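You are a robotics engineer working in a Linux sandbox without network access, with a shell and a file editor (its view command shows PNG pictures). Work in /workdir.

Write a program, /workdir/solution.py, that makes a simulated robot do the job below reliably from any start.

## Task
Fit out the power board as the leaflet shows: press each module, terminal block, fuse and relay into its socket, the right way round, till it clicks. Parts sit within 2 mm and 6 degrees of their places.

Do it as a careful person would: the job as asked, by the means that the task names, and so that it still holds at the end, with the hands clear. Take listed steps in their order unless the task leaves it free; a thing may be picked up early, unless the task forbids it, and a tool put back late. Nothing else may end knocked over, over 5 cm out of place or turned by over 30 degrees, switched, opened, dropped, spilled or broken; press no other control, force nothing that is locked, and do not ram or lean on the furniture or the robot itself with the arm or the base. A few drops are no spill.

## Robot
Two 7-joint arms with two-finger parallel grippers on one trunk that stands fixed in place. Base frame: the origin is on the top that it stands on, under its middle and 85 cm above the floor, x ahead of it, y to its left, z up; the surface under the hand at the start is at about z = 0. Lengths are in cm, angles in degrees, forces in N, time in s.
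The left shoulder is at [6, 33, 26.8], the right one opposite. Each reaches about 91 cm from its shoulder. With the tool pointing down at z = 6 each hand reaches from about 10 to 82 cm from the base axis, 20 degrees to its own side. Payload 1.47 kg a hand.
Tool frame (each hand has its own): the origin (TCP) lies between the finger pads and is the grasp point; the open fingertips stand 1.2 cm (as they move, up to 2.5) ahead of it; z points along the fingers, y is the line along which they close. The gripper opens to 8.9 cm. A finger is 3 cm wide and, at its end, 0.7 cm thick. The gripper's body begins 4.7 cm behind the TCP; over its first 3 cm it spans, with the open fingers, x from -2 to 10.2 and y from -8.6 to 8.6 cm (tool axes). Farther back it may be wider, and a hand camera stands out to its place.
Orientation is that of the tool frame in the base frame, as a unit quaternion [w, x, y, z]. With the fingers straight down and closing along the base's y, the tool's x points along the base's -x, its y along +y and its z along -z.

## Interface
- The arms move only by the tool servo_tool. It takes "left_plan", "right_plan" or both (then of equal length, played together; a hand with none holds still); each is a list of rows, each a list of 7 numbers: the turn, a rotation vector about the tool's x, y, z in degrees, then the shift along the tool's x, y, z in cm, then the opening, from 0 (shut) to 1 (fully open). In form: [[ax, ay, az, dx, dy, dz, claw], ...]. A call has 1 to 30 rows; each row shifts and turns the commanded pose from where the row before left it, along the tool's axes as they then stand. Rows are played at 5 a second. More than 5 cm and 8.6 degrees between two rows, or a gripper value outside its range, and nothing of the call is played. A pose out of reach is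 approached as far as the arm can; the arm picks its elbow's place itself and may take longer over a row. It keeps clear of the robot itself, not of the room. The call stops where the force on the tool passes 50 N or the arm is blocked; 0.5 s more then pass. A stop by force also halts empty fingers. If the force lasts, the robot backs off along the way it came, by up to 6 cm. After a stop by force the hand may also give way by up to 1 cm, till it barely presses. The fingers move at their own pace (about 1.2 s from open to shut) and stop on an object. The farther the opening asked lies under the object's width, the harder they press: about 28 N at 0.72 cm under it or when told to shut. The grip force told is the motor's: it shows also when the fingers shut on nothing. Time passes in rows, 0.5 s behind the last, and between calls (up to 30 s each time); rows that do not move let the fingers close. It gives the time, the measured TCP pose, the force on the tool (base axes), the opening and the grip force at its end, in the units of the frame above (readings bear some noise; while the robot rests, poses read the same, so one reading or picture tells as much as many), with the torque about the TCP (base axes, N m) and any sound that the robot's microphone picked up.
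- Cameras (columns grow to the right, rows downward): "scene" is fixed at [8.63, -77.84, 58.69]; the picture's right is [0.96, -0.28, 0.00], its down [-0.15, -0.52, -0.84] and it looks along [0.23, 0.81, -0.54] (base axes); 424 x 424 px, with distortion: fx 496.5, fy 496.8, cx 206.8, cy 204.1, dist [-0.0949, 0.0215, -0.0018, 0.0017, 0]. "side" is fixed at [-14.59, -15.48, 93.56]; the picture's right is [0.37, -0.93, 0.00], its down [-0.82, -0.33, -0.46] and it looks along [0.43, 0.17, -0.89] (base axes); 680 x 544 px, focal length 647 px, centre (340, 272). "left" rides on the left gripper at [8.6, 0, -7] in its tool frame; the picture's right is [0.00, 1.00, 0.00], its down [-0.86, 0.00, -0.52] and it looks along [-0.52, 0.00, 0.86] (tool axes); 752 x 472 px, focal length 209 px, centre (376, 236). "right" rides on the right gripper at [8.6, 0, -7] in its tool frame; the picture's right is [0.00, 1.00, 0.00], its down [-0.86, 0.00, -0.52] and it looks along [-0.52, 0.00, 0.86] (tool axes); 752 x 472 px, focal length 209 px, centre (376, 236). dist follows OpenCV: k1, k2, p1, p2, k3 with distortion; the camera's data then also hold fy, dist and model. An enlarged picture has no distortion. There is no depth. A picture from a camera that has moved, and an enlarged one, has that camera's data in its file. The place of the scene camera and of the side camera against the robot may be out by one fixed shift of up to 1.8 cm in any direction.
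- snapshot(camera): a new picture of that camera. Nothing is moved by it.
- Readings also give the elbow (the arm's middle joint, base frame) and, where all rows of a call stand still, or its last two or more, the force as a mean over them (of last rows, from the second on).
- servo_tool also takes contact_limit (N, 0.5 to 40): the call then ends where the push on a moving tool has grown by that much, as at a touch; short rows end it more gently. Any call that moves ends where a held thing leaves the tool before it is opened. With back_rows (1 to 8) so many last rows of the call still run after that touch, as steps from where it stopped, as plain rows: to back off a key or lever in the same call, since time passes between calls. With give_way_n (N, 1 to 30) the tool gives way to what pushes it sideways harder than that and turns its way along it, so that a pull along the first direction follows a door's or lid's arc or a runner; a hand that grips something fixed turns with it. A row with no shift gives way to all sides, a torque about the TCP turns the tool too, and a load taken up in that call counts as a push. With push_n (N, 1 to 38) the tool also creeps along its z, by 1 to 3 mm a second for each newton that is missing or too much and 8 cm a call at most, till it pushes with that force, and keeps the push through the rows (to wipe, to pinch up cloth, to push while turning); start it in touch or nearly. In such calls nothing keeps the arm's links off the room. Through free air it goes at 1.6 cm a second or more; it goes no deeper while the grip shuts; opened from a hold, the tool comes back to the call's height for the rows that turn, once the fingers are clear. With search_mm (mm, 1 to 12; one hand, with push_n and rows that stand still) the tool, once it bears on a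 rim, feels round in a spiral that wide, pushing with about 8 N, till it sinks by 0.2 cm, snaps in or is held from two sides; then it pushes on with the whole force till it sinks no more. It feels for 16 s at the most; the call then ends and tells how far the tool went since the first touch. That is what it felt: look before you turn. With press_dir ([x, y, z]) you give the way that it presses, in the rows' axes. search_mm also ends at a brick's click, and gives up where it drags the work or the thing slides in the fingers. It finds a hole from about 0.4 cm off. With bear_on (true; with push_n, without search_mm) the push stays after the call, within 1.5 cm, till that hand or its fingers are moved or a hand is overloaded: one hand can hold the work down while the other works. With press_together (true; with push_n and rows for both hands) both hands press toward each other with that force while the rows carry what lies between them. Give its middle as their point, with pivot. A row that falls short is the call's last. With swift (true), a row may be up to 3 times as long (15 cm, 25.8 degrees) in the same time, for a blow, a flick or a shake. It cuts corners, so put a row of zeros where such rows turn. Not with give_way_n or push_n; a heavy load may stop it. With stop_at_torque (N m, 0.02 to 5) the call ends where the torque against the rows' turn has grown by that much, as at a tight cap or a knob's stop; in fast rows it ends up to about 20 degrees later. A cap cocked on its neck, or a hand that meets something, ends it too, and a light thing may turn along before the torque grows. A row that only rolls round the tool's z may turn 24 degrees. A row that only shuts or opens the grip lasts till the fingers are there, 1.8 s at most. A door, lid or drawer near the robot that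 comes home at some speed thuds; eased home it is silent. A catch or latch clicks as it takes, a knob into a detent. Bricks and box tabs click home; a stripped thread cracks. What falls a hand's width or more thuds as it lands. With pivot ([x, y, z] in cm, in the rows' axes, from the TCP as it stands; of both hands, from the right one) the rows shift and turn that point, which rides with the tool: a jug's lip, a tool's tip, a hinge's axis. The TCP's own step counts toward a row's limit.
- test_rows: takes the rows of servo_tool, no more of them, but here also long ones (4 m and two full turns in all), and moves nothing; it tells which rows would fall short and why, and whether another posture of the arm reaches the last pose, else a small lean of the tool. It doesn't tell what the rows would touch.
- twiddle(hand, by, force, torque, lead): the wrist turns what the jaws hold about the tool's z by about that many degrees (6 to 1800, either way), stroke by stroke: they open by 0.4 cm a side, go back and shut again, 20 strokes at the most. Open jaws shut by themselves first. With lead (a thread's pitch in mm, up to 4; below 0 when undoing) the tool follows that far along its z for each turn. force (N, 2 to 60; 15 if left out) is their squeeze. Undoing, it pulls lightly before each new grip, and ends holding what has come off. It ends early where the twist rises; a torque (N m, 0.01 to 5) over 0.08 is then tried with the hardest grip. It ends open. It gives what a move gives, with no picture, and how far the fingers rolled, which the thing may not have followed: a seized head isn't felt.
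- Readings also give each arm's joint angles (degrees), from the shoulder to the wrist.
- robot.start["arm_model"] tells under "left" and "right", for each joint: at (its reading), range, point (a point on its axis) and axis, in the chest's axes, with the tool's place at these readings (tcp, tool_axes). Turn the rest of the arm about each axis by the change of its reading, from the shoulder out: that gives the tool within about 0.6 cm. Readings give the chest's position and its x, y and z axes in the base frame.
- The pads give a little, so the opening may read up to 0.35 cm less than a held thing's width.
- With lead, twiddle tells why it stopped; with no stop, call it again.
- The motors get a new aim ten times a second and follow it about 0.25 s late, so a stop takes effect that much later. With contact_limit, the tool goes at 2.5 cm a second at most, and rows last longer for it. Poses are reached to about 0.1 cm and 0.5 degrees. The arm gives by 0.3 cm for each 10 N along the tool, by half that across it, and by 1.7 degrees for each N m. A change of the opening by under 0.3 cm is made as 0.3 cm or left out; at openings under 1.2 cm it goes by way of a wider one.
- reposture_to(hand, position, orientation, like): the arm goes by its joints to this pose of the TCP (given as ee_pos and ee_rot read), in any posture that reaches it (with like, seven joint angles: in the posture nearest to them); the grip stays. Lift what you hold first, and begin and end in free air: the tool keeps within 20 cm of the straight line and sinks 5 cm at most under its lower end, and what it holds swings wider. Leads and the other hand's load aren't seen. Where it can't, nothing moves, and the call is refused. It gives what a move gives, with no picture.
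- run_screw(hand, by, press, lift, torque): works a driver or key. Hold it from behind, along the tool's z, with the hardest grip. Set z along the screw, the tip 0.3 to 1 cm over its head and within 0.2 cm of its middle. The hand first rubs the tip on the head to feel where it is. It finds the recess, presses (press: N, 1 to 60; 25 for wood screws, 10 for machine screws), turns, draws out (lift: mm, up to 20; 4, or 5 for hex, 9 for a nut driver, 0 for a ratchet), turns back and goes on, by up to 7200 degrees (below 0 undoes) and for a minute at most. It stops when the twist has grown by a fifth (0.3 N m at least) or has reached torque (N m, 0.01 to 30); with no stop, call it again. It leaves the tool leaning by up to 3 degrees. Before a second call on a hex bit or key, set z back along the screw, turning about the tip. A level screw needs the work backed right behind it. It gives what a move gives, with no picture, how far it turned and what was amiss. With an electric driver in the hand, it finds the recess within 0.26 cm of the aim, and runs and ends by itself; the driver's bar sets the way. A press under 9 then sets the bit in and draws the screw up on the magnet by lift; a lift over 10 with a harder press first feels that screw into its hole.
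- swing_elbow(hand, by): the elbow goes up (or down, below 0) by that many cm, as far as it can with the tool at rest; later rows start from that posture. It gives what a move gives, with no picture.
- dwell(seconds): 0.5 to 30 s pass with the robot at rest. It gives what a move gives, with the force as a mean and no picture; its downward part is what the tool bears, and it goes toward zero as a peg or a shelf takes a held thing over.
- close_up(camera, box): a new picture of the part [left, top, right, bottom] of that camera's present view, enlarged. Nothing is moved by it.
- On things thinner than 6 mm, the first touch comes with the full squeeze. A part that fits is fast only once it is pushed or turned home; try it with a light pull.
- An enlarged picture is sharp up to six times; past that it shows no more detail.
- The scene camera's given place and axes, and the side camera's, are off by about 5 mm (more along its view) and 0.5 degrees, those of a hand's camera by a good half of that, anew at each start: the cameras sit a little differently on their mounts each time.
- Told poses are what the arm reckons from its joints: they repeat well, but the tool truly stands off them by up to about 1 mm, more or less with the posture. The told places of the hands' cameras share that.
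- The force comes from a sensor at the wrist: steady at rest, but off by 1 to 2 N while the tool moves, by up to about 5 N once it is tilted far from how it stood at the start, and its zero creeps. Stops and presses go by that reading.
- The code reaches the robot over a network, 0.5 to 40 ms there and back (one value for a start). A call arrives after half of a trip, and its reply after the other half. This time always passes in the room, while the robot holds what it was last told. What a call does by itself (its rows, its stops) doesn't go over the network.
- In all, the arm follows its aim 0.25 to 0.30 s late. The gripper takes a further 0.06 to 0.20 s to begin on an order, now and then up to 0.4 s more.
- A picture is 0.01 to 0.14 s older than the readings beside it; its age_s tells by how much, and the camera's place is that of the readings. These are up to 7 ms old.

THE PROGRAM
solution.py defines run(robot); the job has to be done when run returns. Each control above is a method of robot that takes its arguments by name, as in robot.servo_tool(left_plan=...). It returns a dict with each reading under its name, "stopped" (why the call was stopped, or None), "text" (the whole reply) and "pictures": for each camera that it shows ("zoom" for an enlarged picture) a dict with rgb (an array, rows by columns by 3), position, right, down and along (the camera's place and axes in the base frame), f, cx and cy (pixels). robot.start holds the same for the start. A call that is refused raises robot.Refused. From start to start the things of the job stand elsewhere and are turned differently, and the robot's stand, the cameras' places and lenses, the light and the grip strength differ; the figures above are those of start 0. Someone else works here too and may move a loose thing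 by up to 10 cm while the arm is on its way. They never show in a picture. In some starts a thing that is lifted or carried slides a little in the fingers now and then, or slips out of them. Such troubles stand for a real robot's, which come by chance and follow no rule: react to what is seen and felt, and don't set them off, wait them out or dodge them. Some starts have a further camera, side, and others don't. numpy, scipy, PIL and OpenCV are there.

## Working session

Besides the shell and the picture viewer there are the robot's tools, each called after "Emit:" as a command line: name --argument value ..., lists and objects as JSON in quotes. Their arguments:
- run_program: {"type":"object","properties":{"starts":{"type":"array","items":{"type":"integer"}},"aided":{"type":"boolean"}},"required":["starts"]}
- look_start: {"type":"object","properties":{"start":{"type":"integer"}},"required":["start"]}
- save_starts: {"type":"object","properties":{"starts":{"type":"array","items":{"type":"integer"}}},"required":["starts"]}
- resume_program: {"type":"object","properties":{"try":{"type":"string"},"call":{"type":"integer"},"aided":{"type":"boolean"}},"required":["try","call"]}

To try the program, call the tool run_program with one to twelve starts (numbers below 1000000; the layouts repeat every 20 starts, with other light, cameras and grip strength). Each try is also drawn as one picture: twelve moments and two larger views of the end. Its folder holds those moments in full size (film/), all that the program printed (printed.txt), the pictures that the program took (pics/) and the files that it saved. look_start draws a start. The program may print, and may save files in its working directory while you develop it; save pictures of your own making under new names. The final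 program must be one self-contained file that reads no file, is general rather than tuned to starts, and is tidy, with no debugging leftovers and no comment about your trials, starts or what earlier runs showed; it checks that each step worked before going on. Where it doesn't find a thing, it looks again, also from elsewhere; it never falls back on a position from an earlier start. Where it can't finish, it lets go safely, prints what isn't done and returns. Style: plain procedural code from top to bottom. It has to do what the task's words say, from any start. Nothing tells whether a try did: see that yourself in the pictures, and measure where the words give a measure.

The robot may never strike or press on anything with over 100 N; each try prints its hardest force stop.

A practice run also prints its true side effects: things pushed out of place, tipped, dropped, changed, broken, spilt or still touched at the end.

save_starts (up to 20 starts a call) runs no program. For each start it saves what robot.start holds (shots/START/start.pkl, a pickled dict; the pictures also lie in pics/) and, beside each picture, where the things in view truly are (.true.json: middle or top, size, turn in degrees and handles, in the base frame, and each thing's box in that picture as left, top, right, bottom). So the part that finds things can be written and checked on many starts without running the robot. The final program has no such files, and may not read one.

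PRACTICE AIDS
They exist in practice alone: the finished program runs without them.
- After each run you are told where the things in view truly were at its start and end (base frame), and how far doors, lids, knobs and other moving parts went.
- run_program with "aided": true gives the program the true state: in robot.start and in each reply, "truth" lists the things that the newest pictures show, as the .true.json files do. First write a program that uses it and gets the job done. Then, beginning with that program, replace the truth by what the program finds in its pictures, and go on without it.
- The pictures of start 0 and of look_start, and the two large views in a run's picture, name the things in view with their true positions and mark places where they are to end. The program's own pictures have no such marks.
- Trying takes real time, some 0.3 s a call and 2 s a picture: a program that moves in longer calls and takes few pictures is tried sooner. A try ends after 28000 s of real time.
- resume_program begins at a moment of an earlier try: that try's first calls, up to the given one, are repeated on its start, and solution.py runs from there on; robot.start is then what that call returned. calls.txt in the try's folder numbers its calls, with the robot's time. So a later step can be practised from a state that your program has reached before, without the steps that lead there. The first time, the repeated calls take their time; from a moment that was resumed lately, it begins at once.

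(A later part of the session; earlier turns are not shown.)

```bash
cd /workdir && cat src/a_head.py src/d_arm.py src/e_space.py
```

```text
"""Fits out the power board in the leaflet's order: modules, terminal blocks, fuses, relays.

Lengths are in cm and angles in degrees. A pose is a 4 x 4 matrix.
"""
import functools
import itertools
from types import SimpleNamespace as Record

import cv2
import numpy as np
from scipy.ndimage import minimum_filter1d
from scipy.optimize import least_squares
from scipy.spatial import ConvexHull
from scipy.spatial.transform import Rotation


# ---------------------------------------------------------------- poses

def pose(rot=np.eye(3), pos=(0, 0, 0)):
    T = np.eye(4)
    T[:3, :3], T[:3, 3] = rot, pos
    return T


def shift(x=0.0, y=0.0, z=0.0):
    return pose(pos=(x, y, z))


def turn(x=0.0, y=0.0, z=0.0):
    return pose(Rotation.from_rotvec([x, y, z], degrees=True).as_matrix())


def inverse(T):
    return pose(T[:3, :3].T, -T[:3, :3].T @ T[:3, 3])


def carry(T, points):
    return np.asarray(points, float) @ T[:3, :3].T + T[:3, 3]


def turn_vector(rot):
    return Rotation.from_matrix(rot).as_rotvec(degrees=True)


def unit(v):
    return v / (np.linalg.norm(v, axis=-1, keepdims=True) + 1e-12)


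def apart(A, B):
    """Distance and angle between two poses."""
    return np.linalg.norm(A[:3, 3] - B[:3, 3]), np.linalg.norm(turn_vector(A[:3, :3].T @ B[:3, :3]))




# ---------------------------------------------------------------- the arms' geometry

DOWN = turn(y=180)
UPPER_ARM, FOREARM, WRIST_TO_TOOL = np.array([5.25, 0, 29.3]), np.array([-7.75, 0, 34.25]), np.array([-7.6, 0, 24.67])
JOINT_LOW = np.array([-175, -116, -175, -3, -175, -95, -175.0])
JOINT_HIGH = np.array([175, 118, 175, 181, 175, 178, 175.0])


def about_y(angles):
    c, s, o = np.cos(np.radians(angles)), np.sin(np.radians(angles)), np.zeros(np.shape(angles))
    return np.stack([c, o, s, o, o + 1, o, -s, o, c], -1).reshape(np.shape(angles) + (3, 3))


def about_z(angles):
    c, s, o = np.cos(np.radians(angles)), np.sin(np.radians(angles)), np.zeros(np.shape(angles))
    return np.stack([c, -s, o, s, c, o, o, o, o + 1], -1).reshape(np.shape(angles) + (3, 3))


def arctan(y, x):
    return np.degrees(np.arctan2(y, x))


def link_frames(arm, postures):
    """Axes and origins of the seven links for each posture; the last pair is the tool's."""
    q = np.atleast_2d(postures) * arm.signs
    axes = [about_z(q[:, 0])]
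    for k in range(1, 7):
        axes.append(axes[-1] @ (about_y if k % 2 else about_z)(q[:, k]))
    axes[6] = axes[6] * [-1, -1, 1]
    shoulder = np.broadcast_to(arm.shoulder, (len(q), 3))
    elbow = shoulder + axes[2] @ UPPER_ARM
    wrist = elbow + axes[3] @ FOREARM
    return axes, [shoulder, shoulder, elbow, elbow, wrist, wrist, wrist + axes[5] @ WRIST_TO_TOOL]


def tool_at(arm, posture):
    axes, origins = link_frames(arm, posture)
    return pose(axes[6][0], origins[6][0])


def true_tool(arm, told, joints, zero):
    """Where the tool stands if each joint is off its reading by zero."""
    return tool_at(arm, joints + zero) @ inverse(tool_at(arm, joints)) @ told


def postures_for(arm, T, last_joint=np.arange(-172, 173, 4.0)):
    """All postures that put the tool at T, solved in closed form for each setting of the last joint."""
    hand_axes = (T[:3, :3] * [-1, -1, 1]) @ about_z(-last_joint)
    wrist = T[:3, 3] - arm.shoulder - hand_axes @ WRIST_TO_TOOL
    upper, fore = np.linalg.norm(UPPER_ARM), np.linalg.norm(FOREARM)
    bend = ((wrist ** 2).sum(1) - upper ** 2 - fore ** 2) / (2 * upper * fore)
    elbow = np.degrees(np.arccos(np.clip(bend, -1, 1))) + arctan(*UPPER_ARM[::2]) - arctan(*FOREARM[::2])
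    lean = arctan(*(UPPER_ARM + about_y(elbow) @ FOREARM).T[::2])
    line, hinge = unit(wrist), hand_axes[:, :, 1]
    along = (line * hinge).sum(1)
    swivel = -along / (np.tan(np.radians(elbow - lean)) * np.sqrt(1 - along ** 2) + 1e-9)
    across = unit(hinge - along[:, None] * line)
    possible = (abs(bend) < 0.97) & (abs(swivel) < 1)
    found = []
    for way in (1, -1):
        side = swivel[:, None] * across + way * np.sqrt(np.maximum(1 - swivel ** 2, 0))[:, None] * np.cross(line, across)
        A = np.stack([side, np.cross(line, side), line], -1) @ about_y(-lean)
        B = (A @ about_y(elbow)).transpose(0, 2, 1) @ hand_axes
        for sign in (1, -1):
            found.append(np.stack([arctan(sign * A[:, 1, 2], sign * A[:, 0, 2]), sign * arctan(np.hypot(A[:, 0, 2], A[:, 1, 2]), A[:, 2, 2]),
                                   arctan(sign * A[:, 2, 1], -sign * A[:, 2, 0]), elbow, arctan(-B[:, 0, 1], B[:, 1, 1]),
                                   arctan(-B[:, 2, 0], B[:, 2, 2]), last_joint], 1)[possible])
    found = np.concatenate(found) * arm.signs
    return found[((found > JOINT_LOW + 4) & (found < JOINT_HIGH - 4)).all(1)]


# ---------------------------------------------------------------- what must not be bumped

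TABLE, MAT_TOP, FOAM_TOP = -2.08, -1.18, -0.18
WIDEST = 8.89
LOOSE_PARTS_HEIGHT = 4.8


def solids_of(blocks, T=np.eye(4)):
    """Rounded boxes, one in a row: axes, middle, half sizes of the core, and the radius around the core."""
    return placed(T, np.array([[*np.eye(3).ravel(), *np.add(b.high, b.low) / 2,
                                *np.maximum(np.subtract(b.high, b.low) / 2 - b.bevel, 0), b.bevel] for b in blocks]))


def placed(T, solids):
    axes = T[:3, :3] @ solids[:, :9].reshape(-1, 3, 3)
    return np.c_[axes.reshape(-1, 9), carry(T, solids[:, 9:12]), solids[:, 12:]]


def balls_of(blocks, spacing):
    """Balls (x, y, z, radius) spread over the surfaces of rounded boxes."""
    balls = []
    for row in solids_of(blocks):
        counts = np.ceil(2 * row[12:15] / spacing).astype(int) + 1
        grid = np.array(list(itertools.product(*(np.linspace(-1, 1, n) for n in counts))))
        grid = grid[abs(grid).max(1) == 1]
        balls.append(np.c_[row[9:12] + grid * row[12:15], np.full(len(grid), row[15])])
    return np.concatenate(balls)


def moved(T, balls):
    return np.c_[carry(T, balls[:, :3]), balls[:, 3]]


def gaps(balls, solids, within=4.0):
    """How far each ball is from the nearest solid, as long as that is less than within."""
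    def distances(points, some):
        axes = some[:, :9].reshape(-1, 3, 3)
        local = (points @ axes.transpose(1, 0, 2).reshape(3, -1)).reshape(len(points), -1, 3)
        out = abs(local - np.einsum("nj,njk->nk", some[:, 9:12], axes)) - some[:, 12:15]
        x, y, z = np.maximum(out, 0).transpose(2, 0, 1)
        return np.sqrt(x * x + y * y + z * z) + np.minimum(np.maximum(np.maximum(out[..., 0], out[..., 1]), out[..., 2]), 0) - some[:, 15]

    flat = balls.reshape(-1, 4)
    middle = (flat[:, :3].min(0) + flat[:, :3].max(0)) / 2
    spread = (np.linalg.norm(flat[:, :3] - middle, axis=1) + flat[:, 3]).max()
    near = solids[distances(middle[None], solids)[0] < spread + within]
    if not len(near):
        return np.full(balls.shape[:-1], within)
    return np.minimum(distances(flat[:, :3], near).min(1) - flat[:, 3], within).reshape(balls.shape[:-1])


def fingertip(opening):
    """How far the fingertips stand ahead of the tool's origin."""
    return np.sqrt(5.5 ** 2 - (opening / 2 - 0.9) ** 2) - 2.97


def finger_blocks(opening):
    tip, blocks = fingertip(opening), []
    for side in (1, -1):
        inner = side * opening / 2
        blocks += [block(1.6, (inner, inner + side * 0.72), (tip - 4.3, tip), "black"),
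                   block(0.9, (inner + side * 0.5, inner + side * 1.4), (tip - 4.3, tip - 0.65), "black")]
    return blocks


def palm_blocks(opening):
    tip = fingertip(opening)
    blocks = [block(2.7, 5.2, (-8, -4.4), "white", 1.0), block(3.6, 5.3, (-15, -7), "white", 1.5), block((-5.3, -3), 1.8, (-15, -8.3), "black")]
    for side in (1, -1):
        inner = side * opening / 2
        blocks += [block(1.55, (inner, inner + side * 2.2), (tip - 7.2, tip - 3.7), "black", 0.4),
                   block(1.2, (inner + side, inner + side * 4.9), (-8, tip - 5.3), "black", 0.6)]
    return blocks


CAMERA_BLOCKS = [block((6.3, 10.2), 2.3, (-10.7, -6.7), "black", 0.5), block((3, 7.5), 1.0, (-13.5, -9), "black", 1.0)]
LINK_BALLS = np.array([  # link, place in its frame, radius
    (0, 0, 0, -22, 5), (0, 0, 0, -16, 5), (0, 0, 0, -10, 5), (0, 0, 0, -5, 5.5), (0, 0, 0, 0, 6), (1, 0, 6.5, 0, 6), (1, 0, 5, 8, 5.5),
    (1, 0, 1, 15, 5), (2, -4, 0, -9, 5), (2, 0, 3, 0, 5.5), (3, 0, -4, 0, 5.5), (3, -4, -3, 6, 5), (3, -7.75, 0, 12, 4.5),
    (3, -7.75, 0, 19, 4.5), (4, 0, -3, -9, 4.5), (4, 0, -6, -4, 4.3), (4, 0, -6, 0, 4.3), (5, 0, 1.5, 0, 4.3), (5, -4, 0, 0, 4.5),
    (5, -7.6, 0, 1, 4.5), (5, -7.6, 0, 6, 4.3), (6, 0, 2, -11.5, 4), (6, 0, -2, -11.5, 4), (6, 0, 2.7, -6.5, 3), (6, 0, -2.7, -6.5, 3),
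    (6, 8.3, 0, -8.7, 3), (6, -4, 0, -11, 2.5), (6, 0, 0, -0.5, 2.8)])
LINKS = LINK_BALLS[:, 0].astype(int)
MAY_MEET = (LINKS[:, None] - LINKS[None, :] >= 3) & ((LINKS[None, :] < 2) | (LINKS[:, None] == 6))


@functools.lru_cache(maxsize=None)
def hand_shape(opening):
    fingers, rest = finger_blocks(opening), palm_blocks(opening) + CAMERA_BLOCKS
    return Record(solids=solids_of(fingers + rest), body=balls_of(rest, 1.6), coarse=balls_of(fingers + rest, 4.4), tips=balls_of(fingers, 0.55),
                  model=build_model(fingers + palm_blocks(opening), 99))


def arm_balls(arm, postures):
    axes, origins = link_frames(arm, postures)
    centres = np.stack([origins[int(row[0])] + axes[int(row[0])] @ row[1:4] for row in LINK_BALLS], 1)
    return np.concatenate([centres, np.broadcast_to(LINK_BALLS[:, 4:], centres.shape[:2] + (1,))], -1)


def arm_solids(arm, posture, opening):
    """An arm as an obstacle for the other one, with the berth that the robot itself wants between them."""
    balls = arm_balls(arm, posture)[0][LINKS < 6]
    links = np.c_[np.tile(np.eye(3).ravel(), (len(balls), 1)), balls[:, :3], np.zeros((len(balls), 3)), balls[:, 3] + 2]
    return np.concatenate([links, placed(tool_at(arm, posture), hand_shape(round(opening, 1)).solids)])


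def arm_gaps(arm, postures, solids):
    """For each posture how far the arm stays from the solids and from itself."""
    balls = arm_balls(arm, postures)
    a, b = np.nonzero(MAY_MEET)
    own = np.linalg.norm(balls[:, a, :3] - balls[:, b, :3], axis=-1) - balls[:, a, 3] - balls[:, b, 3]
    return np.minimum(gaps(balls[:, (LINKS > 0) & (LINKS < 6)], solids).min(1), own.min(1))


def stand_solids(arms):
    """The post between the arms, and the flanges under them."""
    blocks = [block(4.7, 4.7, (-5, 14.7), None, 4.7), block((-10, 8), 3.2, (10, 13.5), None)]
    post = solids_of([block(2.4, 2.4, (-3, 80), None, 2.4)], shift(z=12) @ turn(y=-12))
    flanges = [solids_of([block(6.1, 2.6, (0, 1.2), None)], shift(*arm.shoulder[:2]) @ turn(z=angle))
               for arm in arms for angle in range(0, 180, 45)]
    columns = [solids_of([block(4.7, 4.7, (-5, 19), None, 4.7)], shift(*arm.shoulder[:2])) for arm in arms]
    return np.concatenate([solids_of(blocks), post] + flanges + columns)


def bench_solids(board):
    """The table and all that is set up around the board: mat, fuse foam, brackets, leaflet, bench tools, drawers and shelf."""
    blocks = [block(150, 150, (TABLE - 9, TABLE), None), block(9.1, 25, (TABLE - 9, MAT_TOP), None),
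              block(about(-4.8, 0.8), about(17.8, 6.3), (TABLE, FOAM_TOP), None), block(6.0, 9.3, (TABLE, 0), None),
              block((-5.0, -3.6), (-7.4, -5.0), (0, 1.2), None),
              block((-7, 4.5), (36, 42), (TABLE, 2.2), None), block((-1.4, 3.6), (36.4, 42), (0, 4.1), None),
              block((-7, 4.5), (42, 51), (TABLE, 5), None), block((-15, 50), (51, 100), (TABLE, 12), None),
              block((29, 70), 150, (TABLE, 120), None), block((19, 70), (35, 150), (TABLE, 120), None)]
    blocks += [block((x * 4.8, x * 6.5), (y * 8.1, y * 9.8), (TABLE, 0.4), None) for x in (1, -1) for y in (1, -1)]
    blocks += [b for b in board_blocks() if b.high[2] - b.low[2] > 0.5]
    leaflet = solids_of([block((0, 15), (-21.5, 23.5), (0, 30.2), None)], board @ shift(10.3, 0, TABLE) @ turn(y=26))
    return np.concatenate([solids_of(blocks, board), leaflet])
```

```bash
cd /workdir && cat src/f_move.py src/m_run.py
```

```text
# ---------------------------------------------------------------- moving

NOMINAL_MOUNT = shift(8.6, 0, -7.03) @ turn(y=-31.165) @ turn(z=90)
REST = np.array([10, -42, -42, 129, -27, 87, 0.0])
TRAVEL_GAP = 1.5


class Setback(Exception):
    """A step did not work out; the part is looked for and tried again."""


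def set_up(robot):
    """The record of all that is known about the robot and the bench."""
    cell = Record(robot=robot, now=robot.start, arms=[], board=None, parts=parts_list(), loose=[], failed=[], random=np.random.default_rng(0),
                  bench=solids_of([block(150, 150, (-9, 15), None), block((36, 150), 150, (-9, 22), None)]))
    for name, side in (("right", -1), ("left", 1)):
        model = robot.start["arm_model"][name]
        arm = Record(name=name, side=side, shoulder=np.add(model["point"][1], robot.start["chest position"]),
                     signs=np.array([round(model["axis"][0][2]), 1] * 4)[:7], opening=WIDEST, asked=WIDEST, load=None,
                     mount=NOMINAL_MOUNT, zero=np.zeros(7), white=np.ones(3))
        arm.aim, arm.at_rest = reckoned(cell, arm), arm_solids(arm, REST, WIDEST)
        arm.eye_bias = told_tool(robot.start["pictures"][name])[:3, 3] - arm.aim[:3, 3]
        cell.arms.append(arm)
    cell.arms[0].other, cell.arms[1].other = cell.arms[::-1]
    cell.stand = stand_solids(cell.arms)
    return cell


def reading(cell, arm, name):
    return np.array(cell.now[f"{arm.name}_{name}"], float)


def reckoned(cell, arm):
    """The tool's pose as the arm reckons it."""
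    w, x, y, z = reading(cell, arm, "ee_rot")
    return pose(Rotation.from_quat([x, y, z, w]).as_matrix(), reading(cell, arm, "ee_pos"))


def tool(cell, arm):
    return true_tool(arm, reckoned(cell, arm), reading(cell, arm, "joint angles"), arm.zero)


def aim(cell, arm):
    """Where the tool was last sent."""
    return tool(cell, arm) @ inverse(reckoned(cell, arm)) @ arm.aim


def told_tool(picture):
    """The tool's pose that goes with the place told for a hand camera."""
    axes = Rotation.from_matrix(np.array([picture["right"], picture["down"], picture["along"]]).T).as_matrix()
    return pose(axes, picture["position"]) @ inverse(NOMINAL_MOUNT)


def glide(cell, arm, goal, step=4.0, **options):
    """Takes the tool straight to goal. Returns why it stopped short, or None."""
    start, goal = arm.aim, reckoned(cell, arm) @ inverse(tool(cell, arm)) @ goal
    way, twist = goal[:3, 3] - start[:3, 3], turn_vector(start[:3, :3].T @ goal[:3, :3])
    count = int(np.clip(np.ceil(max(np.linalg.norm(way) / step, np.linalg.norm(twist) / 8)), 1, 30))
    rows = [[*twist / count, *way / count @ (start @ turn(*twist * k / count))[:3, :3], arm.asked / WIDEST] for k in range(count)]
    cell.now = cell.robot.servo_tool(**{arm.name + "_plan": np.array(rows).tolist()}, **options)
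    stopped = cell.now["stopped"] or ("out of reach" if "out of reach" in cell.now["text"] else None)
    arm.aim = reckoned(cell, arm) if stopped else goal
    if stopped and "on the row's line" in stopped:
        share = np.clip((arm.aim[:3, 3] - start[:3, 3]) @ way / (way @ way + 1e-9), 0, 1)
        arm.aim = shift(*way * share) @ start @ turn(*twist * share)
    if apart(arm.aim, reckoned(cell, arm))[0] > 0.3 and np.linalg.norm(reading(cell, arm, "wrist_force")) < 3:
        arm.aim = reckoned(cell, arm)
    return stopped


def move(cell, arm, goal, step=4.0, **options):
    stopped = glide(cell, arm, goal, step, **options)
    if stopped:
        raise Setback(f"the {arm.name} hand did not get where it was sent: {stopped}")


def set_fingers(cell, arm, opening):
    """Opens or shuts the fingers and returns the width at which they came to rest."""
    arm.asked = float(np.clip(opening, 0, WIDEST))
    cell.now = cell.robot.servo_tool(**{arm.name + "_plan": [[0, 0, 0, 0, 0, 0, arm.asked / WIDEST]]})
    arm.opening = max(float(reading(cell, arm, "opening")), 0.0)
    return arm.opening


def settle(cell, seconds=0.5):
    cell.now = cell.robot.dwell(seconds=seconds)


def surroundings(cell, arm, with_other=True):
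    """The solids that a travelling arm has to stay clear of."""
    solids = [cell.bench, cell.stand, solids_of([block(150, 150, (-9, LOOSE_PARTS_HEIGHT), None)])]
    if with_other:
        solids.append(arm_solids(arm.other, reading(cell, arm.other, "joint angles"), arm.other.opening))
        solids.append(solids_of([block(r, r, r, None, r) for r in load_balls(arm.other)[:, 3]],
                                tool(cell, arm.other) @ shift(*load_balls(arm.other)[0, :3])))
    return np.concatenate(solids)


def load_balls(arm):
    """A ball around what the hand holds, in the tool's frame."""
    if arm.load is None:
        return np.zeros((1, 4))
    return np.array([[*carry(arm.load.in_hand, arm.load.kind.middle), arm.load.kind.radius]])


def travel_balls(arm):
    return np.concatenate([hand_shape(round(arm.opening, 1)).coarse, load_balls(arm)])


def awkwardness(arm, postures):
    """Counts against an elbow that is low or folded, a wrist turned over and joints near their ends."""
    elbow_height = link_frames(arm, postures)[1][2][:, 2] - arm.shoulder[2]
    spare = np.minimum(postures - JOINT_LOW, JOINT_HIGH - postures)
    return (0.25 * np.maximum(0, 24 - elbow_height) + 0.15 * np.maximum(0, 22 - spare).sum(1)
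            + 0.04 * np.maximum(0, abs(postures[:, [0, 2, 4]]) - 85).sum(1)
            + np.maximum(0, postures[:, 3] - 138) * np.where(postures[:, 5] < 20, 0.5, 0.2))


def effort(arm, postures, near):
    change = abs(postures - near) * [1, 1, 1, 1, 1, 1, 0.5]
    return awkwardness(arm, postures) + 0.012 * change.sum(1) + 0.015 * change.max(1, initial=0)


def free_postures(arm, T, solids, near):
    """The postures for T that keep the arm clear, the best first, and what each costs when coming from near."""
    postures = postures_for(arm, T)
    if len(postures):
        clearance = arm_gaps(arm, postures, solids)
        postures, clearance = postures[clearance > TRAVEL_GAP], clearance[clearance > TRAVEL_GAP]
    if not len(postures):
        return np.zeros((0, 7)), np.zeros(0)
    cost = effort(arm, postures, near) + 0.6 * (4 - clearance)
    return postures[cost.argsort()], np.sort(cost)


def way_gap(arm, start, end, solids, ceiling=np.inf):
    """The least clearance while the joints go straight from start to end; none if the tool rises over the ceiling."""
    postures = np.linspace(start, end, int(abs(end - start).sum() / 12) + 3)
    axes, origins = link_frames(arm, postures)
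    if origins[6][:, 2].max() > ceiling:
        return -1.0
    balls = travel_balls(arm)
    centres = origins[6][:, None] + balls[:, :3] @ axes[6].transpose(0, 2, 1)
    swept = np.concatenate([centres, np.broadcast_to(balls[:, 3:], centres.shape[:2] + (1,))], -1)
    return min(gaps(swept, solids).min(), arm_gaps(arm, postures, solids).min())


def find_route(cell, arm, start, end, solids):
    """Postures that lead from start to end through free air, or None. A held part is kept low."""
    needed = min(TRAVEL_GAP, way_gap(arm, start, start, solids), way_gap(arm, end, end, solids)) - 0.3
    first, last = tool_at(arm, start)[:3, 3], tool_at(arm, end)[:3, 3]
    ceiling = max(first[2], last[2]) + (5 if arm.load else 25)
    if way_gap(arm, start, end, solids, ceiling) > needed:
        return [end]
    branches = [[start]], [[end]]
    for attempt in range(400):
        share, scatter = cell.random.uniform(0.1, 0.9), min(3 + attempt / 4, 35)
        via = np.clip(start + share * (end - start) + cell.random.normal(0, scatter, 7), JOINT_LOW + 8, JOINT_HIGH - 8)
        place = first + share * (last - first) + cell.random.normal([0, 0, 2], 2 + scatter / 4)
        on_the_line = postures_for(arm, pose(tool_at(arm, via)[:3, :3], place))
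        if attempt % 4 < 3 and len(on_the_line):
            via = on_the_line[abs(on_the_line - via).sum(1).argmin()]
        if way_gap(arm, via, via, solids) < 2.5:
            continue
        links = []
        for grown in branches:
            nearest = grown[:1] + sorted(grown[1:], key=lambda branch: abs(branch[-1] - via).sum())[:2]
            links.append(next((branch for branch in nearest if way_gap(arm, branch[-1], via, solids, ceiling + attempt / 8) > needed), None))
        if all(links):
            return links[0][1:] + [via] + links[1][::-1]
        for grown, link in zip(branches, links):
            if link:
                grown.append(link + [via])
    return None


def legs(arm, start, end):
    """Postures along the straight way of the joints, so close together that the robot has no cause to choose another."""
    postures = np.linspace(start, end, 13)
    path = link_frames(arm, postures)[1][6]
    strays = np.linalg.norm(path - np.linspace(path[0], path[-1], 13), axis=1).max() > 12
    if strays or path[:, 2].min() < path[[0, -1], 2].min() - 3 or abs(end - start).max() > 150:
        return legs(arm, start, postures[6]) + legs(arm, postures[6], end)
    return [end]


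def travel(cell, arm, posture, solids):
    """Takes the arm to a posture through free air. Returns whether it got there."""
    route = find_route(cell, arm, reading(cell, arm, "joint angles"), posture, solids)
    for via in route or ():
        for leg in legs(arm, reading(cell, arm, "joint angles"), via):
            T = tool_at(arm, leg)
            x, y, z, w = Rotation.from_matrix(T[:3, :3]).as_quat().tolist()
            try:
                cell.now = cell.robot.reposture_to(hand=arm.name, position=T[:3, 3].tolist(), orientation=[w, x, y, z], like=leg.tolist())
            except cell.robot.Refused:
                return False
            arm.aim = reckoned(cell, arm) if cell.now["stopped"] else T
            if cell.now["stopped"]:
                raise Setback(f"the {arm.name} arm was stopped on its way: {cell.now['stopped']}")
    return route is not None


def visit(cell, arm, poses, near=None, worst=40.0):
    """Travels to the handiest of the poses, in a posture no more awkward than worst. Returns whether it got there."""
    solids, options, tried = surroundings(cell, arm), [], []
    for T in poses:
        if gaps(moved(T, travel_balls(arm)), solids).min() > 0.3:
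            postures, costs = free_postures(arm, T, solids, reading(cell, arm, "joint angles") if near is None else near)
            options += [(cost, q) for cost, q, awkward in zip(costs, postures, awkwardness(arm, postures)) if awkward < worst]
    for _, posture in sorted(options, key=lambda option: option[0]):
        if len(tried) < 5 and all(abs(posture - earlier).max() > 25 for earlier in tried):
            tried.append(posture)
            if travel(cell, arm, posture - arm.zero, solids):
                return True
    return False


def parked(cell, arm):
    return abs(reading(cell, arm, "joint angles") - REST).max() < 4


def park(cell, arm):
    """Takes a hand out of the way, up and to its own side."""
    if not parked(cell, arm) and not any(travel(cell, arm, REST, surroundings(cell, arm)) for _ in range(3)):
        raise Setback(f"the {arm.name} arm finds no way to its resting place")


# ---------------------------------------------------------------- looking

def look(cell, arm, target, half):
    """A picture by the hand's camera that shows at least half cm to each side of target."""
    wide = cell.robot.start["pictures"][arm.name]
    size = np.array(wide["rgb"].shape[1::-1], float)
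    pixel, depth = project(Record(eye=tool(cell, arm) @ arm.mount, f=wide["f"], centre=size / 2), np.asarray(target, float))
    reach = size / 2 / np.clip(size[1] / 2 * depth / (wide["f"] * half), 1.0, 6.0)
    pixel = np.clip(pixel, reach, size - reach)
    picture = cell.robot.close_up(camera=arm.name, box=[*map(float, pixel - reach), *map(float, pixel + reach)])["pictures"]["zoom"]
    joints = reading(cell, arm, "joint angles")
    T = true_tool(arm, shift(*-arm.eye_bias) @ told_tool(picture), joints, arm.zero)
    return Record(image=cv2.GaussianBlur(picture["rgb"].astype(np.float32), (0, 0), 0.8) / arm.white.astype(np.float32),
                  tool=T, joints=joints, eye=T @ arm.mount, f=picture["f"], centre=np.array([picture["cx"], picture["cy"]]) - 0.5,
                  blockers=[(hand_shape(round(arm.opening, 1)).model, T)], shadowless=False)


def viewing_poses(arm, target, bearing, slant, distance):
    """Tool poses from which the camera sees target past the fingers, looking toward bearing at a slant from the vertical."""
    sight = (turn(z=bearing) @ turn(y=-slant))[:3, :3] @ [0, 0, -1]
    poses = []
    for yaw in range(0, 360, 30):
        upright = turn(z=yaw) @ DOWN
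        x, _, z = upright[:3, :3].T @ sight
        axes = (upright @ turn(y=arctan(x, z) - np.clip(arctan(x, z), -26, 6)))[:3, :3]
        poses.append(pose(axes, target - distance * sight - axes @ arm.mount[:3, 3]))
    return poses


# ---------------------------------------------------------------- the job

ATTEMPTS = 10


def recover(cell):
    """Brings both hands clear after a setback, and puts down in the open what one of them still holds."""
    for arm in cell.arms:
        if arm.load and reading(cell, arm, "opening") < max(arm.asked, 0) + 0.12:
            arm.load = None
    for arm in sorted(cell.arms, key=lambda arm: arm.load is not None):
        if arm.load and arm.other.load:
            set_fingers(cell, arm, arm.load.grip.opening)
            arm.load = None
        if not arm.load and arm.opening < 1.3:
            set_fingers(cell, arm, 1.3)
        T = tool(cell, arm)
        if apart(T, tool(cell, arm.other))[0] < 10 and not arm.load:
            glide(cell, arm, T @ shift(z=-7), 1.5, contact_limit=12)
        elif T[2, 3] < 11.5:
            glide(cell, arm, shift(z=12 - T[2, 3]) @ T, 1.5, contact_limit=12)
    for arm in cell.arms:
        if arm.load:
            put_down(cell, arm)


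def fit_once(cell, part):
    """Finds the part and fits it, or else moves it to where it is easier to get at. Returns False if neither can be done."""
    thing = find(cell, part)
    if thing is None:
        return False
    plan = plan_direct(cell, part, thing) or plan_handover(cell, part, thing, 0.1 if part.shifted else 0.2)
    if plan is None:
        part.shifted = True
        lift = plan_any_grip(cell, thing)
        stroke = None if lift else plan_push(cell, thing)
        if lift:
            pick_up(cell, thing, lift)
            put_down(cell, lift.arm)
        elif stroke:
            push(cell, thing, stroke)
        return bool(lift or stroke)
    arm = plan.arm
    pick_up(cell, thing, plan)
    if plan.taking:
        hand_over(cell, arm, plan)
        arm = arm.other
    see_home(cell, arm, part, put_in(cell, arm, part))
    return True


def fit(cell, part):
    """Fits one part, starting afresh after each setback. Returns what last went wrong."""
    trouble = "it was not found, or could not be got at"
    seen = [middle_of(thing)[1] for thing in cell.loose if thing.kind is part.kind]
    part.shifted, part.last_seen, cell.failed = False, np.mean(seen or cell.board[1, 3]), []
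    for _ in range(ATTEMPTS):
        try:
            if not fit_once(cell, part) or part.fitted:
                break
        except (Setback, cell.robot.Refused) as setback:
            trouble = setback
            print(f"{part.kind.name}: {setback}")
            if part.fitted:
                break
            recover(cell)
    return trouble


def run(robot):
    cell = set_up(robot)
    find_board(cell)
    calibrate(cell)
    for side in (1, -1):
        scan(cell, cell.board[1, 3] + 20 * side, 0)
    for part in cell.parts:
        trouble = fit(cell, part)
        if not part.fitted:
            print(f"Not done: the {part.kind.name}: {trouble}")
    for arm in cell.arms:
        park(cell, arm)
```

```bash
cd /workdir && cat src/j_plan.py src/k_handle.py
```

```text
# ---------------------------------------------------------------- choosing grips

LEANS = (0, 3, -3, 8, -8, 15, -15, 25, -25, 35, -35, 45, -45)


def reach_along(origins, direction, solids):
    """How far parallel rays get before they meet one of the solids."""
    axes, half = solids[:, :9].reshape(-1, 3, 3), solids[:, 12:15] + solids[:, 15:]
    local = (origins @ axes.transpose(1, 0, 2).reshape(3, -1)).reshape(len(origins), -1, 3) - np.einsum("nj,njk->nk", solids[:, 9:12], axes)
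    slope = direction @ axes
    slope = np.where(abs(slope) < 1e-9, 1e-9, slope)
    a, b = (-half - local) / slope, (half - local) / slope
    near, far = np.minimum(a, b).max(-1), np.maximum(a, b).min(-1)
    return np.where((near <= far) & (far > 0), near, np.inf).min(1)


def grips_along(kind, handle, frame, obstacles, play):
    """The best grips on a handle with the tool turned as frame, in the part's frame. Each goes as deep as the obstacles allow."""
    low, high = np.array(handle.low), np.array(handle.high)
    closing = abs(frame[:3, 1]) > 0.5
    width = (high - low)[closing][0]
    spans = [[0.0] if shut else np.linspace(-0.5, 0.5, 17)[1::2] * size for shut, size in zip(closing, high - low)]
    face = np.array(list(itertools.product(*spans))) @ frame[:3, :3]
    frame = pose(frame[:3, :3], (low + high) / 2)
    xs = np.arange(-90, 91) * 0.05

    def room(lanes, half_width):
        starts = np.array(list(itertools.product(xs, np.outer([1, -1], width / 2 + lanes).ravel(), [-6.0])))
        depths = reach_along(carry(frame, starts), frame[:3, 2], obstacles).reshape(len(xs), -1).min(1) - 6
        return minimum_filter1d(depths, 2 * half_width + 1)

    limit = np.minimum(room(np.linspace(0.05, play + 0.82, 6), 32), room(np.linspace(play + 1, play + 1.5, 3), 20) + 0.55)
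    tips = np.minimum(limit, min(face[:, 2].max() + 0.5, face[:, 2].min() + 2.0))
    inside = np.minimum(tips[:, None] - 0.1 - face[:, 2], 1.5 - abs(face[:, 0] - xs[:, None]))
    hold = np.clip(inside / 0.4, 0, 1).mean(1) * np.prod((high - low)[~closing])
    firmness = hold / (hold + 0.12) - 0.01 * abs(xs) - 0.05 * (play < 0.5)
    best = [k for k in np.argsort(-firmness) if firmness[k] > 0.07]
    best = best[:1] + [k for k in best if abs(k - best[0]) > 10][:1]
    return [Record(pose=frame @ shift(xs[k], 0, tips[k] - fingertip(width)), width=width, opening=max(width + 2 * play, 1.3),
                   firmness=firmness[k]) for k in best]


def grips_on(kind, toward, obstacles, leans, handles):
    """Grips that come from about the direction toward; all in the part's frame."""
    obstacles = np.concatenate([obstacles, kind.solids])
    close = [gaps(np.array([[*kind.middle, 0]]), solid[None], 9)[0] < 7 and solid[15] < 2 for solid in obstacles]
    found = []
    for (axis, handle), lean in itertools.product(handles, leans):
        closing = np.eye(3)[axis]
        if abs(toward @ closing) < 0.7:
            approach = unit(toward - toward @ closing * closing)
            frame = pose(np.array([np.cross(closing, approach), closing, approach]).T) @ turn(y=lean)
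            for play in (0.6, 0.25):
                found += grips_along(kind, handle, frame, obstacles[close], play)
    found += [Record(**{**vars(grip), "pose": grip.pose @ turn(z=180)}) for grip in found]
    return sorted(found, key=lambda grip: -grip.firmness + 0.1 * (1 - grip.pose[:3, 2] @ toward))


def fixed_solids(cell):
    return np.concatenate([cell.bench] + [placed(cell.board @ part.seat, part.kind.solids) for part in cell.parts if part.fitted])


def solids_around(cell, thing):
    """Everything on the bench but thing."""
    others = [placed(other.pose, other.kind.solids) for other in cell.loose
              if other is not thing and other.score > 4 and not on_board(cell, middle_of(other))]
    return np.concatenate([fixed_solids(cell)] + others)


def backed_off(T):
    """The place on the tool's line of approach where it is clear of all that lies on the bench."""
    return T @ shift(z=-7.5 / max(-T[2, 2], 0.6))


def cost_at(cell, arm, T, opening, solids):
    """How awkward it is for an arm to bring its hand in to T, and the posture that it does it in."""
    shape, limits = hand_shape(round(opening, 1)), np.concatenate([solids, cell.stand, arm.other.at_rest])
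    postures = postures_for(arm, T)
    postures = postures[awkwardness(arm, postures) < 9]
    if not len(postures):
        return np.inf, None
    room = min(gaps(moved(T @ shift(z=-back), shape.body), limits).min() for back in (0, 4, 8))
    if room < 0.4 or gaps(moved(T, shape.tips), cell.stand).min() < 0.3:
        return np.inf, None
    clearance = arm_gaps(arm, postures, limits)
    costs = awkwardness(arm, postures) + np.where(clearance > TRAVEL_GAP, 0.6 * (4 - clearance), np.inf)
    failures = sum(who is arm and np.all(np.less(apart(T, where), (3, 20))) for who, where in cell.failed)
    return costs.min() + 1.5 * max(0, 2 - room) + 6 * failures, postures[costs.argmin()]


def seats_of(cell, part):
    """The poses in which a part sits right: a fuse goes in either way round."""
    return [cell.board @ part.seat @ turn(z=yaw) for yaw in ((0, 180) if part.kind.either_way else (0,))]


def cost_of_fitting(cell, arm, part, grip):
    return min(cost_at(cell, arm, seat @ grip.pose, grip.opening, fixed_solids(cell))[0] for seat in seats_of(cell, part))


def socket_solids(cell, part):
    """What the fingers meet around a part's socket, in the part's frame."""
    return placed(inverse(cell.board @ part.seat @ shift(z=part.kind.overlap - 0.1)), fixed_solids(cell))


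def pickups(cell, thing, grips, count):
    """The handiest ways for either arm to take these grips on a loose part, the best first."""
    solids, found = solids_around(cell, thing), []
    for grip in grips[:150]:
        T = thing.pose @ grip.pose
        if len(found) < count and T[2, 2] < -0.6:
            for arm in cell.arms:
                cost, posture = cost_at(cell, arm, T, grip.opening, solids)
                if cost < np.inf:
                    cost += 4 * (1 + T[2, 2]) - 30 * grip.firmness
                    found.append(Record(arm=arm, grip=grip, posture=posture, cost=cost, taking=None))
    return sorted(found, key=lambda pickup: pickup.cost)


def plan_direct(cell, part, thing):
    """One hand takes the part so that it can also put it in."""
    obstacles = np.concatenate([placed(inverse(thing.pose), solids_around(cell, thing)), socket_solids(cell, part)])
    grips = grips_on(part.kind, np.array([0, 0, -1.0]), obstacles, (0, 10, -10, 20, -20, 30, -30), part.kind.handles)
    for grip in grips:
        grip.firmness -= 1.5 * (1 + grip.pose[2, 2])
    options = pickups(cell, thing, sorted([grip for grip in grips if grip.firmness > 0.25], key=lambda grip: -grip.firmness), 16)
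    for option in options:
        option.cost += cost_of_fitting(cell, option.arm, part, option.grip)
    return min((option for option in options if option.cost < np.inf), key=lambda option: option.cost, default=None)


def taking_grips(cell, part):
    """The grips with which the second hand takes a part over."""
    below = solids_of([block(9, 9, (-9, part.kind.cut), None)])
    grips = grips_on(part.kind, np.array([0, 0, -1.0]), np.concatenate([socket_solids(cell, part), below]), (0,), part.kind.handles)
    return [grip for grip in grips if grip.firmness > max(0.4, grips[0].firmness - 0.2) and abs(grip.pose[:2, 3]).max() < 0.1
            and grip.opening > grip.width + 1]


def finger_space(grip, margin):
    """The room that the fingers need to come in to a grip and to close, in the part's frame."""
    tip, blocks = max(fingertip(grip.width), fingertip(grip.opening)) + margin, []
    for side, (half, thick, back) in itertools.product((1, -1), ((1.6, 0.72, 0), (0.9, 1.4, 0.65))):
        blocks.append(block(half + margin, (side * grip.width / 2, side * (grip.opening / 2 + thick + margin)), (tip - 9, tip - back), None))
    return solids_of(blocks, grip.pose)


def plan_meeting(cell, giver, giving, taking):
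    """Where the part is to be held so that both arms get at it, and their postures there."""
    taker, arms, grips = giver.other, (giver, giver.other), (giving, taking)
    shapes = [hand_shape(round(grip.opening, 1)) for grip in grips]
    if min(gaps(moved(grips[k].pose, shapes[k].body), placed(grips[1 - k].pose, shapes[1 - k].solids)).min() for k in (0, 1)) < 0.4:
        return None
    across = unit(taking.pose[:3, 2] - giving.pose[:3, 2]) * giver.side
    up = -taking.pose[:3, 2] - giving.pose[:3, 2] + [1e-3, 2e-3, 0]
    up = unit(up - up @ across * across)
    level = pose(np.array([np.cross(across, up), across, up]))
    solids, options = surroundings(cell, giver, False), []
    for _ in range(250):
        place = cell.random.uniform((18, -22, 8), (40, 22, 26))
        T = shift(*place) @ turn(z=cell.random.uniform(-50, 50)) @ turn(*cell.random.uniform(-1, 1, 2) * (30, 45)) @ level
        if min(gaps(moved(T @ grip.pose, shape.coarse), solids).min() for grip, shape in zip(grips, shapes)) > 2:
            costs = [awkwardness(arm, postures_for(arm, T @ grip.pose @ shift(z=-3))).min(initial=99) for arm, grip in zip(arms, grips)]
            options.append((sum(costs) + 0.15 * place[2] + 1.5 * on_board(cell, place), T))
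    for cost, T in sorted(options, key=lambda option: option[0])[:8]:
        first, _ = free_postures(giver, T @ giving.pose, solids, np.zeros(7))
        if len(first):
            first = first[awkwardness(giver, first).argmin()]
            both = np.concatenate([solids, arm_solids(giver, first, giving.opening)])
            second = [free_postures(taker, T @ taking.pose @ shift(z=-back), both, np.zeros(7))[0] for back in (0, 7)]
            if cost < 22 and all(map(len, second)):
                return Record(pose=T, cost=cost, postures=(first, second[0][awkwardness(taker, second[0]).argmin()]))
    return None


def plan_handover(cell, part, thing, least_firmness):
    """One hand takes the part by its lower half, and the other takes it from there the right way up."""
    around, down, options = placed(inverse(thing.pose), solids_around(cell, thing)), -thing.pose[2, :3], []
    for taking in taking_grips(cell, part):
        grips = grips_on(part.kind, down, np.concatenate([around, finger_space(taking, 0.07)]), LEANS, part.kind.handles)
        for option in pickups(cell, thing, [grip for grip in grips if grip.firmness > least_firmness], 12):
            spread = np.degrees(np.arccos(np.clip(option.grip.pose[:3, 2] @ taking.pose[:3, 2], -1, 1)))
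            option.cost += cost_of_fitting(cell, option.arm.other, part, taking) - 15 * taking.firmness + 0.08 * max(0, spread - 100)
            option.taking = taking
            options.append(option)
    planned = []
    for option in sorted(options, key=lambda option: option.cost)[:14]:
        option.meeting = option.cost < np.inf and len(planned) < 4 and plan_meeting(cell, option.arm, option.grip, option.taking)
        planned += [option] if option.meeting else []
    return min(planned, key=lambda option: option.cost + option.meeting.cost, default=None)


def free_spots(cell, thing, near):
    """Level places on the bench with room for the fingers all round, those close to near first."""
    solids = np.concatenate([solids_around(cell, thing), cell.stand])
    disc = np.array([(x, y, 0.3, 0) for x in np.linspace(-3.6, 3.6, 9) for y in np.linspace(-3.6, 3.6, 9) if np.hypot(x, y) < 3.7])
    places = carry(cell.board, [(x, y, 0) for x in np.arange(-14, 5.0) for y in np.arange(-34, 35.0) if abs(y) > 11])
    places[:, 2] = ground(cell, places)
    spots = []
    for place in places[places[:, 0] > 17]:
        ring = disc + [*place, 0]
        if gaps(ring, solids).min() > 0.25 and np.ptp(ground(cell, ring[:, :3])) < 0.05:
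            headroom = gaps(np.array([[*place + [0, 0, 14], 0]]), solids, 11)[0]
            spots.append((np.linalg.norm(place[:2] - near[:2]) - 2.5 * headroom, place))
    return [place for _, place in sorted(spots, key=lambda spot: spot[0])]


def plan_any_grip(cell, thing):
    """A way to lift a part that lies awkwardly, so that it can be put down in the open."""
    kind = thing.kind
    handles = kind.handles + [(2, block(0.15, 0.73, (-kind.pins, kind.top), None))] * kind.either_way
    grips = grips_on(kind, -thing.pose[2, :3], placed(inverse(thing.pose), solids_around(cell, thing)), LEANS, handles)
    return next(iter(pickups(cell, thing, [grip for grip in grips if grip.firmness > 0.2], 12)), None)


def plan_push(cell, thing):
    """A stroke of the shut fingertips that pushes a part that cannot be gripped toward the open."""
    solids, strokes = np.concatenate([solids_around(cell, thing), cell.stand]), []
    body, tips = moved(thing.pose, balls_of(thing.kind.blocks, 0.35)), hand_shape(0.0).tips
    low, high, middle = body[:, 2].min(), body[:, 2].max(), middle_of(thing)
    for bearing in range(0, 360, 20):
        course = shift(*middle[:2]) @ turn(z=bearing)
        along, across, height = carry(inverse(course), body[:, :3]).T
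        slid = [body + [*course[:2, 0] * length, 0.1, 0] for length in (0.4, 1.0, 1.6, 2.2)]
        if gaps(np.array(slid), solids).min() < min(gaps(body + [0, 0, 0.1, 0], solids).min(), 0) - 0.02:
            continue
        ring = np.array([(*(course @ shift(2.2) @ turn(z=a) @ shift(r))[:2, 3], low + 0.3, 0) for a in range(0, 360, 30) for r in (1.5, 2.5)])
        openness = (gaps(ring, solids) > 0).mean()
        for (yaw, half_length, half_width), side, z in itertools.product(((90, 0.72, 1.6), (0, 1.6, 0.72)), (0, 0.6, -0.6, 1.5, -1.5),
                                                                         np.linspace(low + 0.1, high - 0.15, 5)):
            met = (abs(across - side) < half_width - 0.3) & (height > z + 0.1)
            if met.any():
                start = course @ shift(along[met].min() - half_length - 0.4, side, z + fingertip(0)) @ turn(z=yaw) @ DOWN
                path = [moved(shift(*course[:3, 0] * length) @ start, tips) for length in (0, 0.9, 1.8, 2.6)]
                if gaps(np.array(path), solids).min() > 0.05 and gaps(path[0], placed(thing.pose, thing.kind.solids)).min() > 0.15:
                    strokes.append((3 * openness + min(height[met].max() - z, 0.6) - 0.3 * abs(side), start, course[:3, 0] * 2.6))
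    options = []
    for worth, start, way in sorted(strokes, key=lambda stroke: -stroke[0])[:20]:
        for arm, T in itertools.product(cell.arms, (start, start @ turn(z=180))):
            cost, posture = cost_at(cell, arm, T, 0, solids)
            cost += cost_at(cell, arm, shift(*way) @ T, 0, solids)[0]
            options.append(Record(arm=arm, start=T, way=way, posture=posture, cost=cost - 10 * worth))
    return min((option for option in options if option.cost < np.inf), key=lambda option: option.cost, default=None)


# ---------------------------------------------------------------- picking up, putting down and passing from hand to hand

def held(cell, arm):
    return tool(cell, arm) @ arm.load.in_hand


def view_of(cell, arm, kind, T, covers=(), shadowless=False):
    """A close picture of the part at T, taken at rest."""
    settle(cell)
    view = bench_view(cell, arm, carry(T, kind.middle), kind.radius + 1.0)
    view.blockers += covers
    view.shadowless = shadowless
    return view


def close_in(cell, arm, kind, T, grip, covers=()):
    """Looks at the part, comes closer, looks again, and lines the open fingers up just short of it. Returns its pose."""
    views = []
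    short = fingertip(grip.width) - carry(inverse(grip.pose), kind.corners)[:, 2].min() + 0.5
    for last in (False, True):
        views.append(view_of(cell, arm, kind, T, covers, bool(covers)))
        T, merit = track(cell, kind, views, T, [(0.2, 0.2, 0.2, 0, 0, 0)])
        if merit < 0.15:
            raise Setback(f"the {kind.name} is no longer where it was")
        move(cell, arm, T @ grip.pose @ shift(z=-short - 0.4 * (not last)), 1.5, contact_limit=6)
    return T


def grasp(cell, arm, kind, T, grip):
    """Slides the fingers over the part and shuts them. A grip that reaches down to the bench goes by touch."""
    goal = T @ grip.pose
    tips = carry(goal, [(x, y * grip.opening / 2, fingertip(grip.width)) for x in (-1.6, 1.6) for y in (-1, 1)])
    by_touch = (tips[:, 2] - ground(cell, tips)).min() < 0.08
    stopped = glide(cell, arm, goal @ shift(z=-0.25 * by_touch), 0.3, contact_limit=3)
    if by_touch and not stopped:
        glide(cell, arm, goal @ shift(z=0.2), 0.05, contact_limit=2)
    if carry(inverse(goal), tool(cell, arm)[:3, 3])[2] < -0.3:
        raise Setback(f"the fingers met something on their way to the {kind.name}")
    set_fingers(cell, arm, grip.width - 0.75 if grip.width > 1.2 and grip.firmness < 0.6 else 0)
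    arm.load = Record(kind=kind, grip=grip, in_hand=between_pads(inverse(tool(cell, arm)) @ T, grip))
    check_width(cell, arm)


def between_pads(in_hand, grip):
    """The part's pose in the hand once the pads have squared and centred it."""
    off = in_hand @ grip.pose
    return shift(off[0, 3], 0, off[2, 3]) @ turn(y=turn_vector(off[:3, :3])[1]) @ inverse(grip.pose)


def check_width(cell, arm):
    if not abs(reading(cell, arm, "opening") - arm.load.grip.width) < 0.25:
        raise Setback(f"the {arm.load.kind.name} is not squarely between the fingers")


def seen_in_hand(cell, kind, view, T):
    """Where a picture shows a part that was held at T. A part that slides between the pads is likeliest to slide down."""
    down_the_pads = (view.tool @ turn(y=arctan(-view.tool[2, 0], -view.tool[2, 2])))[:3, :3]
    return track(cell, kind, [view], T, [(0.02, 0.01, 0.4, 0, 1, 0), (0.15, 0.03, 0.3, 0.4, 6, 0.4)], down_the_pads)


def check_hold(cell, arm):
    """Looks how the part sits in the hand, in case it has slid."""
    check_width(cell, arm)
    load = arm.load
    view = view_of(cell, arm, load.kind, held(cell, arm), shadowless=True)
    seen, merit = seen_in_hand(cell, load.kind, view, view.tool @ load.in_hand)
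    if merit < 0.02:
        raise Setback(f"the {load.kind.name} has shifted in the fingers")
    load.in_hand = inverse(view.tool) @ seen
    return view


def approach(cell, arm, T, opening, posture):
    """Brings the hand onto its line of approach to T. A place that it sets out for again and again gets less favoured."""
    park(cell, arm.other)
    set_fingers(cell, arm, opening)
    cell.failed.append((arm, T))
    if not visit(cell, arm, [backed_off(T)], posture):
        raise Setback(f"the {arm.name} arm finds no way to the part")


def pick_up(cell, thing, pickup):
    arm, grip = pickup.arm, pickup.grip
    approach(cell, arm, thing.pose @ grip.pose, grip.opening, pickup.posture)
    cell.loose = [other for other in cell.loose if other is not thing]
    grasp(cell, arm, thing.kind, close_in(cell, arm, thing.kind, thing.pose, grip), grip)
    lifted = shift(z=1.2) @ aim(cell, arm)
    move(cell, arm, lifted, 0.6)
    move(cell, arm, shift(z=-1.2) @ backed_off(lifted), 2.5)
    check_hold(cell, arm)


def open_and_leave(cell, arm, opening, distance):
    set_fingers(cell, arm, opening)
    arm.load = None
    move(cell, arm, aim(cell, arm) @ shift(z=-distance), 1.0, contact_limit=10)


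def put_down(cell, arm):
    """Sets what the hand holds down in the open. Returns about how it lies then."""
    load, T = arm.load, tool(cell, arm)
    axes = pose(T[:3, :3]) if T[2, 2] < -0.7 else DOWN
    park(cell, arm.other)
    for place in free_spots(cell, None, T[:3, 3])[:30:5]:
        poses = []
        for yaw in range(0, 360, 30):
            lying = turn(z=yaw) @ axes @ load.in_hand
            lowest = min(carry(lying, load.kind.corners)[:, 2].min(), moved(turn(z=yaw) @ axes, hand_shape(round(arm.opening, 1)).tips)[:, 2].min())
            goal = shift(*place - carry(lying, load.kind.middle) * [1, 1, 0] - [0, 0, lowest]) @ turn(z=yaw) @ axes
            if cost_at(cell, arm, goal, arm.opening, solids_around(cell, None))[0] < 8:
                poses.append(shift(z=7.5) @ goal)
        if visit(cell, arm, poses):
            if not glide(cell, arm, shift(z=-6.7) @ aim(cell, arm), 1.5, contact_limit=4):
                glide(cell, arm, shift(z=-1.2) @ aim(cell, arm), 0.08, contact_limit=2)
            thing = Record(kind=load.kind, pose=held(cell, arm), score=9)
            open_and_leave(cell, arm, max(arm.opening + 1.2, load.grip.opening), 8)
            cell.loose.append(thing)
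            return thing
    raise Setback(f"the {arm.name} hand finds no place to put the {load.kind.name} down")


def push(cell, thing, stroke):
    arm = stroke.arm
    approach(cell, arm, stroke.start, 0, stroke.posture)
    seen, merit = track(cell, thing.kind, [view_of(cell, arm, thing.kind, thing.pose)], thing.pose, [(0.1, 0.1, 0.02, 0, 0, 0)])
    start = shift(*(seen - thing.pose)[:3, 3]) @ stroke.start
    cell.loose = [other for other in cell.loose if other is not thing]
    move(cell, arm, start @ shift(z=-3), 1.5, contact_limit=6)
    glide(cell, arm, start, 0.25, contact_limit=3)
    glide(cell, arm, shift(*stroke.way) @ aim(cell, arm), 0.2, contact_limit=5)
    move(cell, arm, backed_off(shift(*-0.1 * stroke.way) @ aim(cell, arm)), 1.5)


def hand_over(cell, giver, plan):
    """The other hand takes the part with the grip that it is put in with."""
    taker, kind, taking, meeting = giver.other, giver.load.kind, plan.taking, plan.meeting
    set_fingers(cell, taker, taking.opening)
    if not visit(cell, giver, [meeting.pose @ inverse(giver.load.in_hand)], meeting.postures[0]):
        raise Setback(f"the {giver.name} arm finds no way to meet the other")
    if not visit(cell, taker, [held(cell, giver) @ taking.pose @ shift(z=-7)], meeting.postures[1]):
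        raise Setback(f"the {taker.name} arm finds no way to meet the other")
    first = check_hold(cell, giver)
    covers = [(hand_shape(round(giver.opening, 1)).model, tool(cell, giver))]
    second = view_of(cell, taker, kind, held(cell, giver), covers, True)
    seen, _ = track(cell, kind, [second], held(cell, giver), [(0.15, 0.15, 0.15, 0, 0, 0)])
    between_arms = shift(*(seen - held(cell, giver))[:3, 3])
    second.eye = inverse(between_arms) @ second.eye
    squared, _ = fit_pose(kind.model, held(cell, giver), [first, second], (0.03, 0.03, 0.03, 2, 2, 2), (0.08, 0.05, 0.03, 0.015))
    grasp(cell, taker, kind, close_in(cell, taker, kind, between_arms @ squared, taking, covers), taking)
    open_and_leave(cell, giver, giver.load.grip.opening, 7)
    check_hold(cell, taker)
    park(cell, giver)
```

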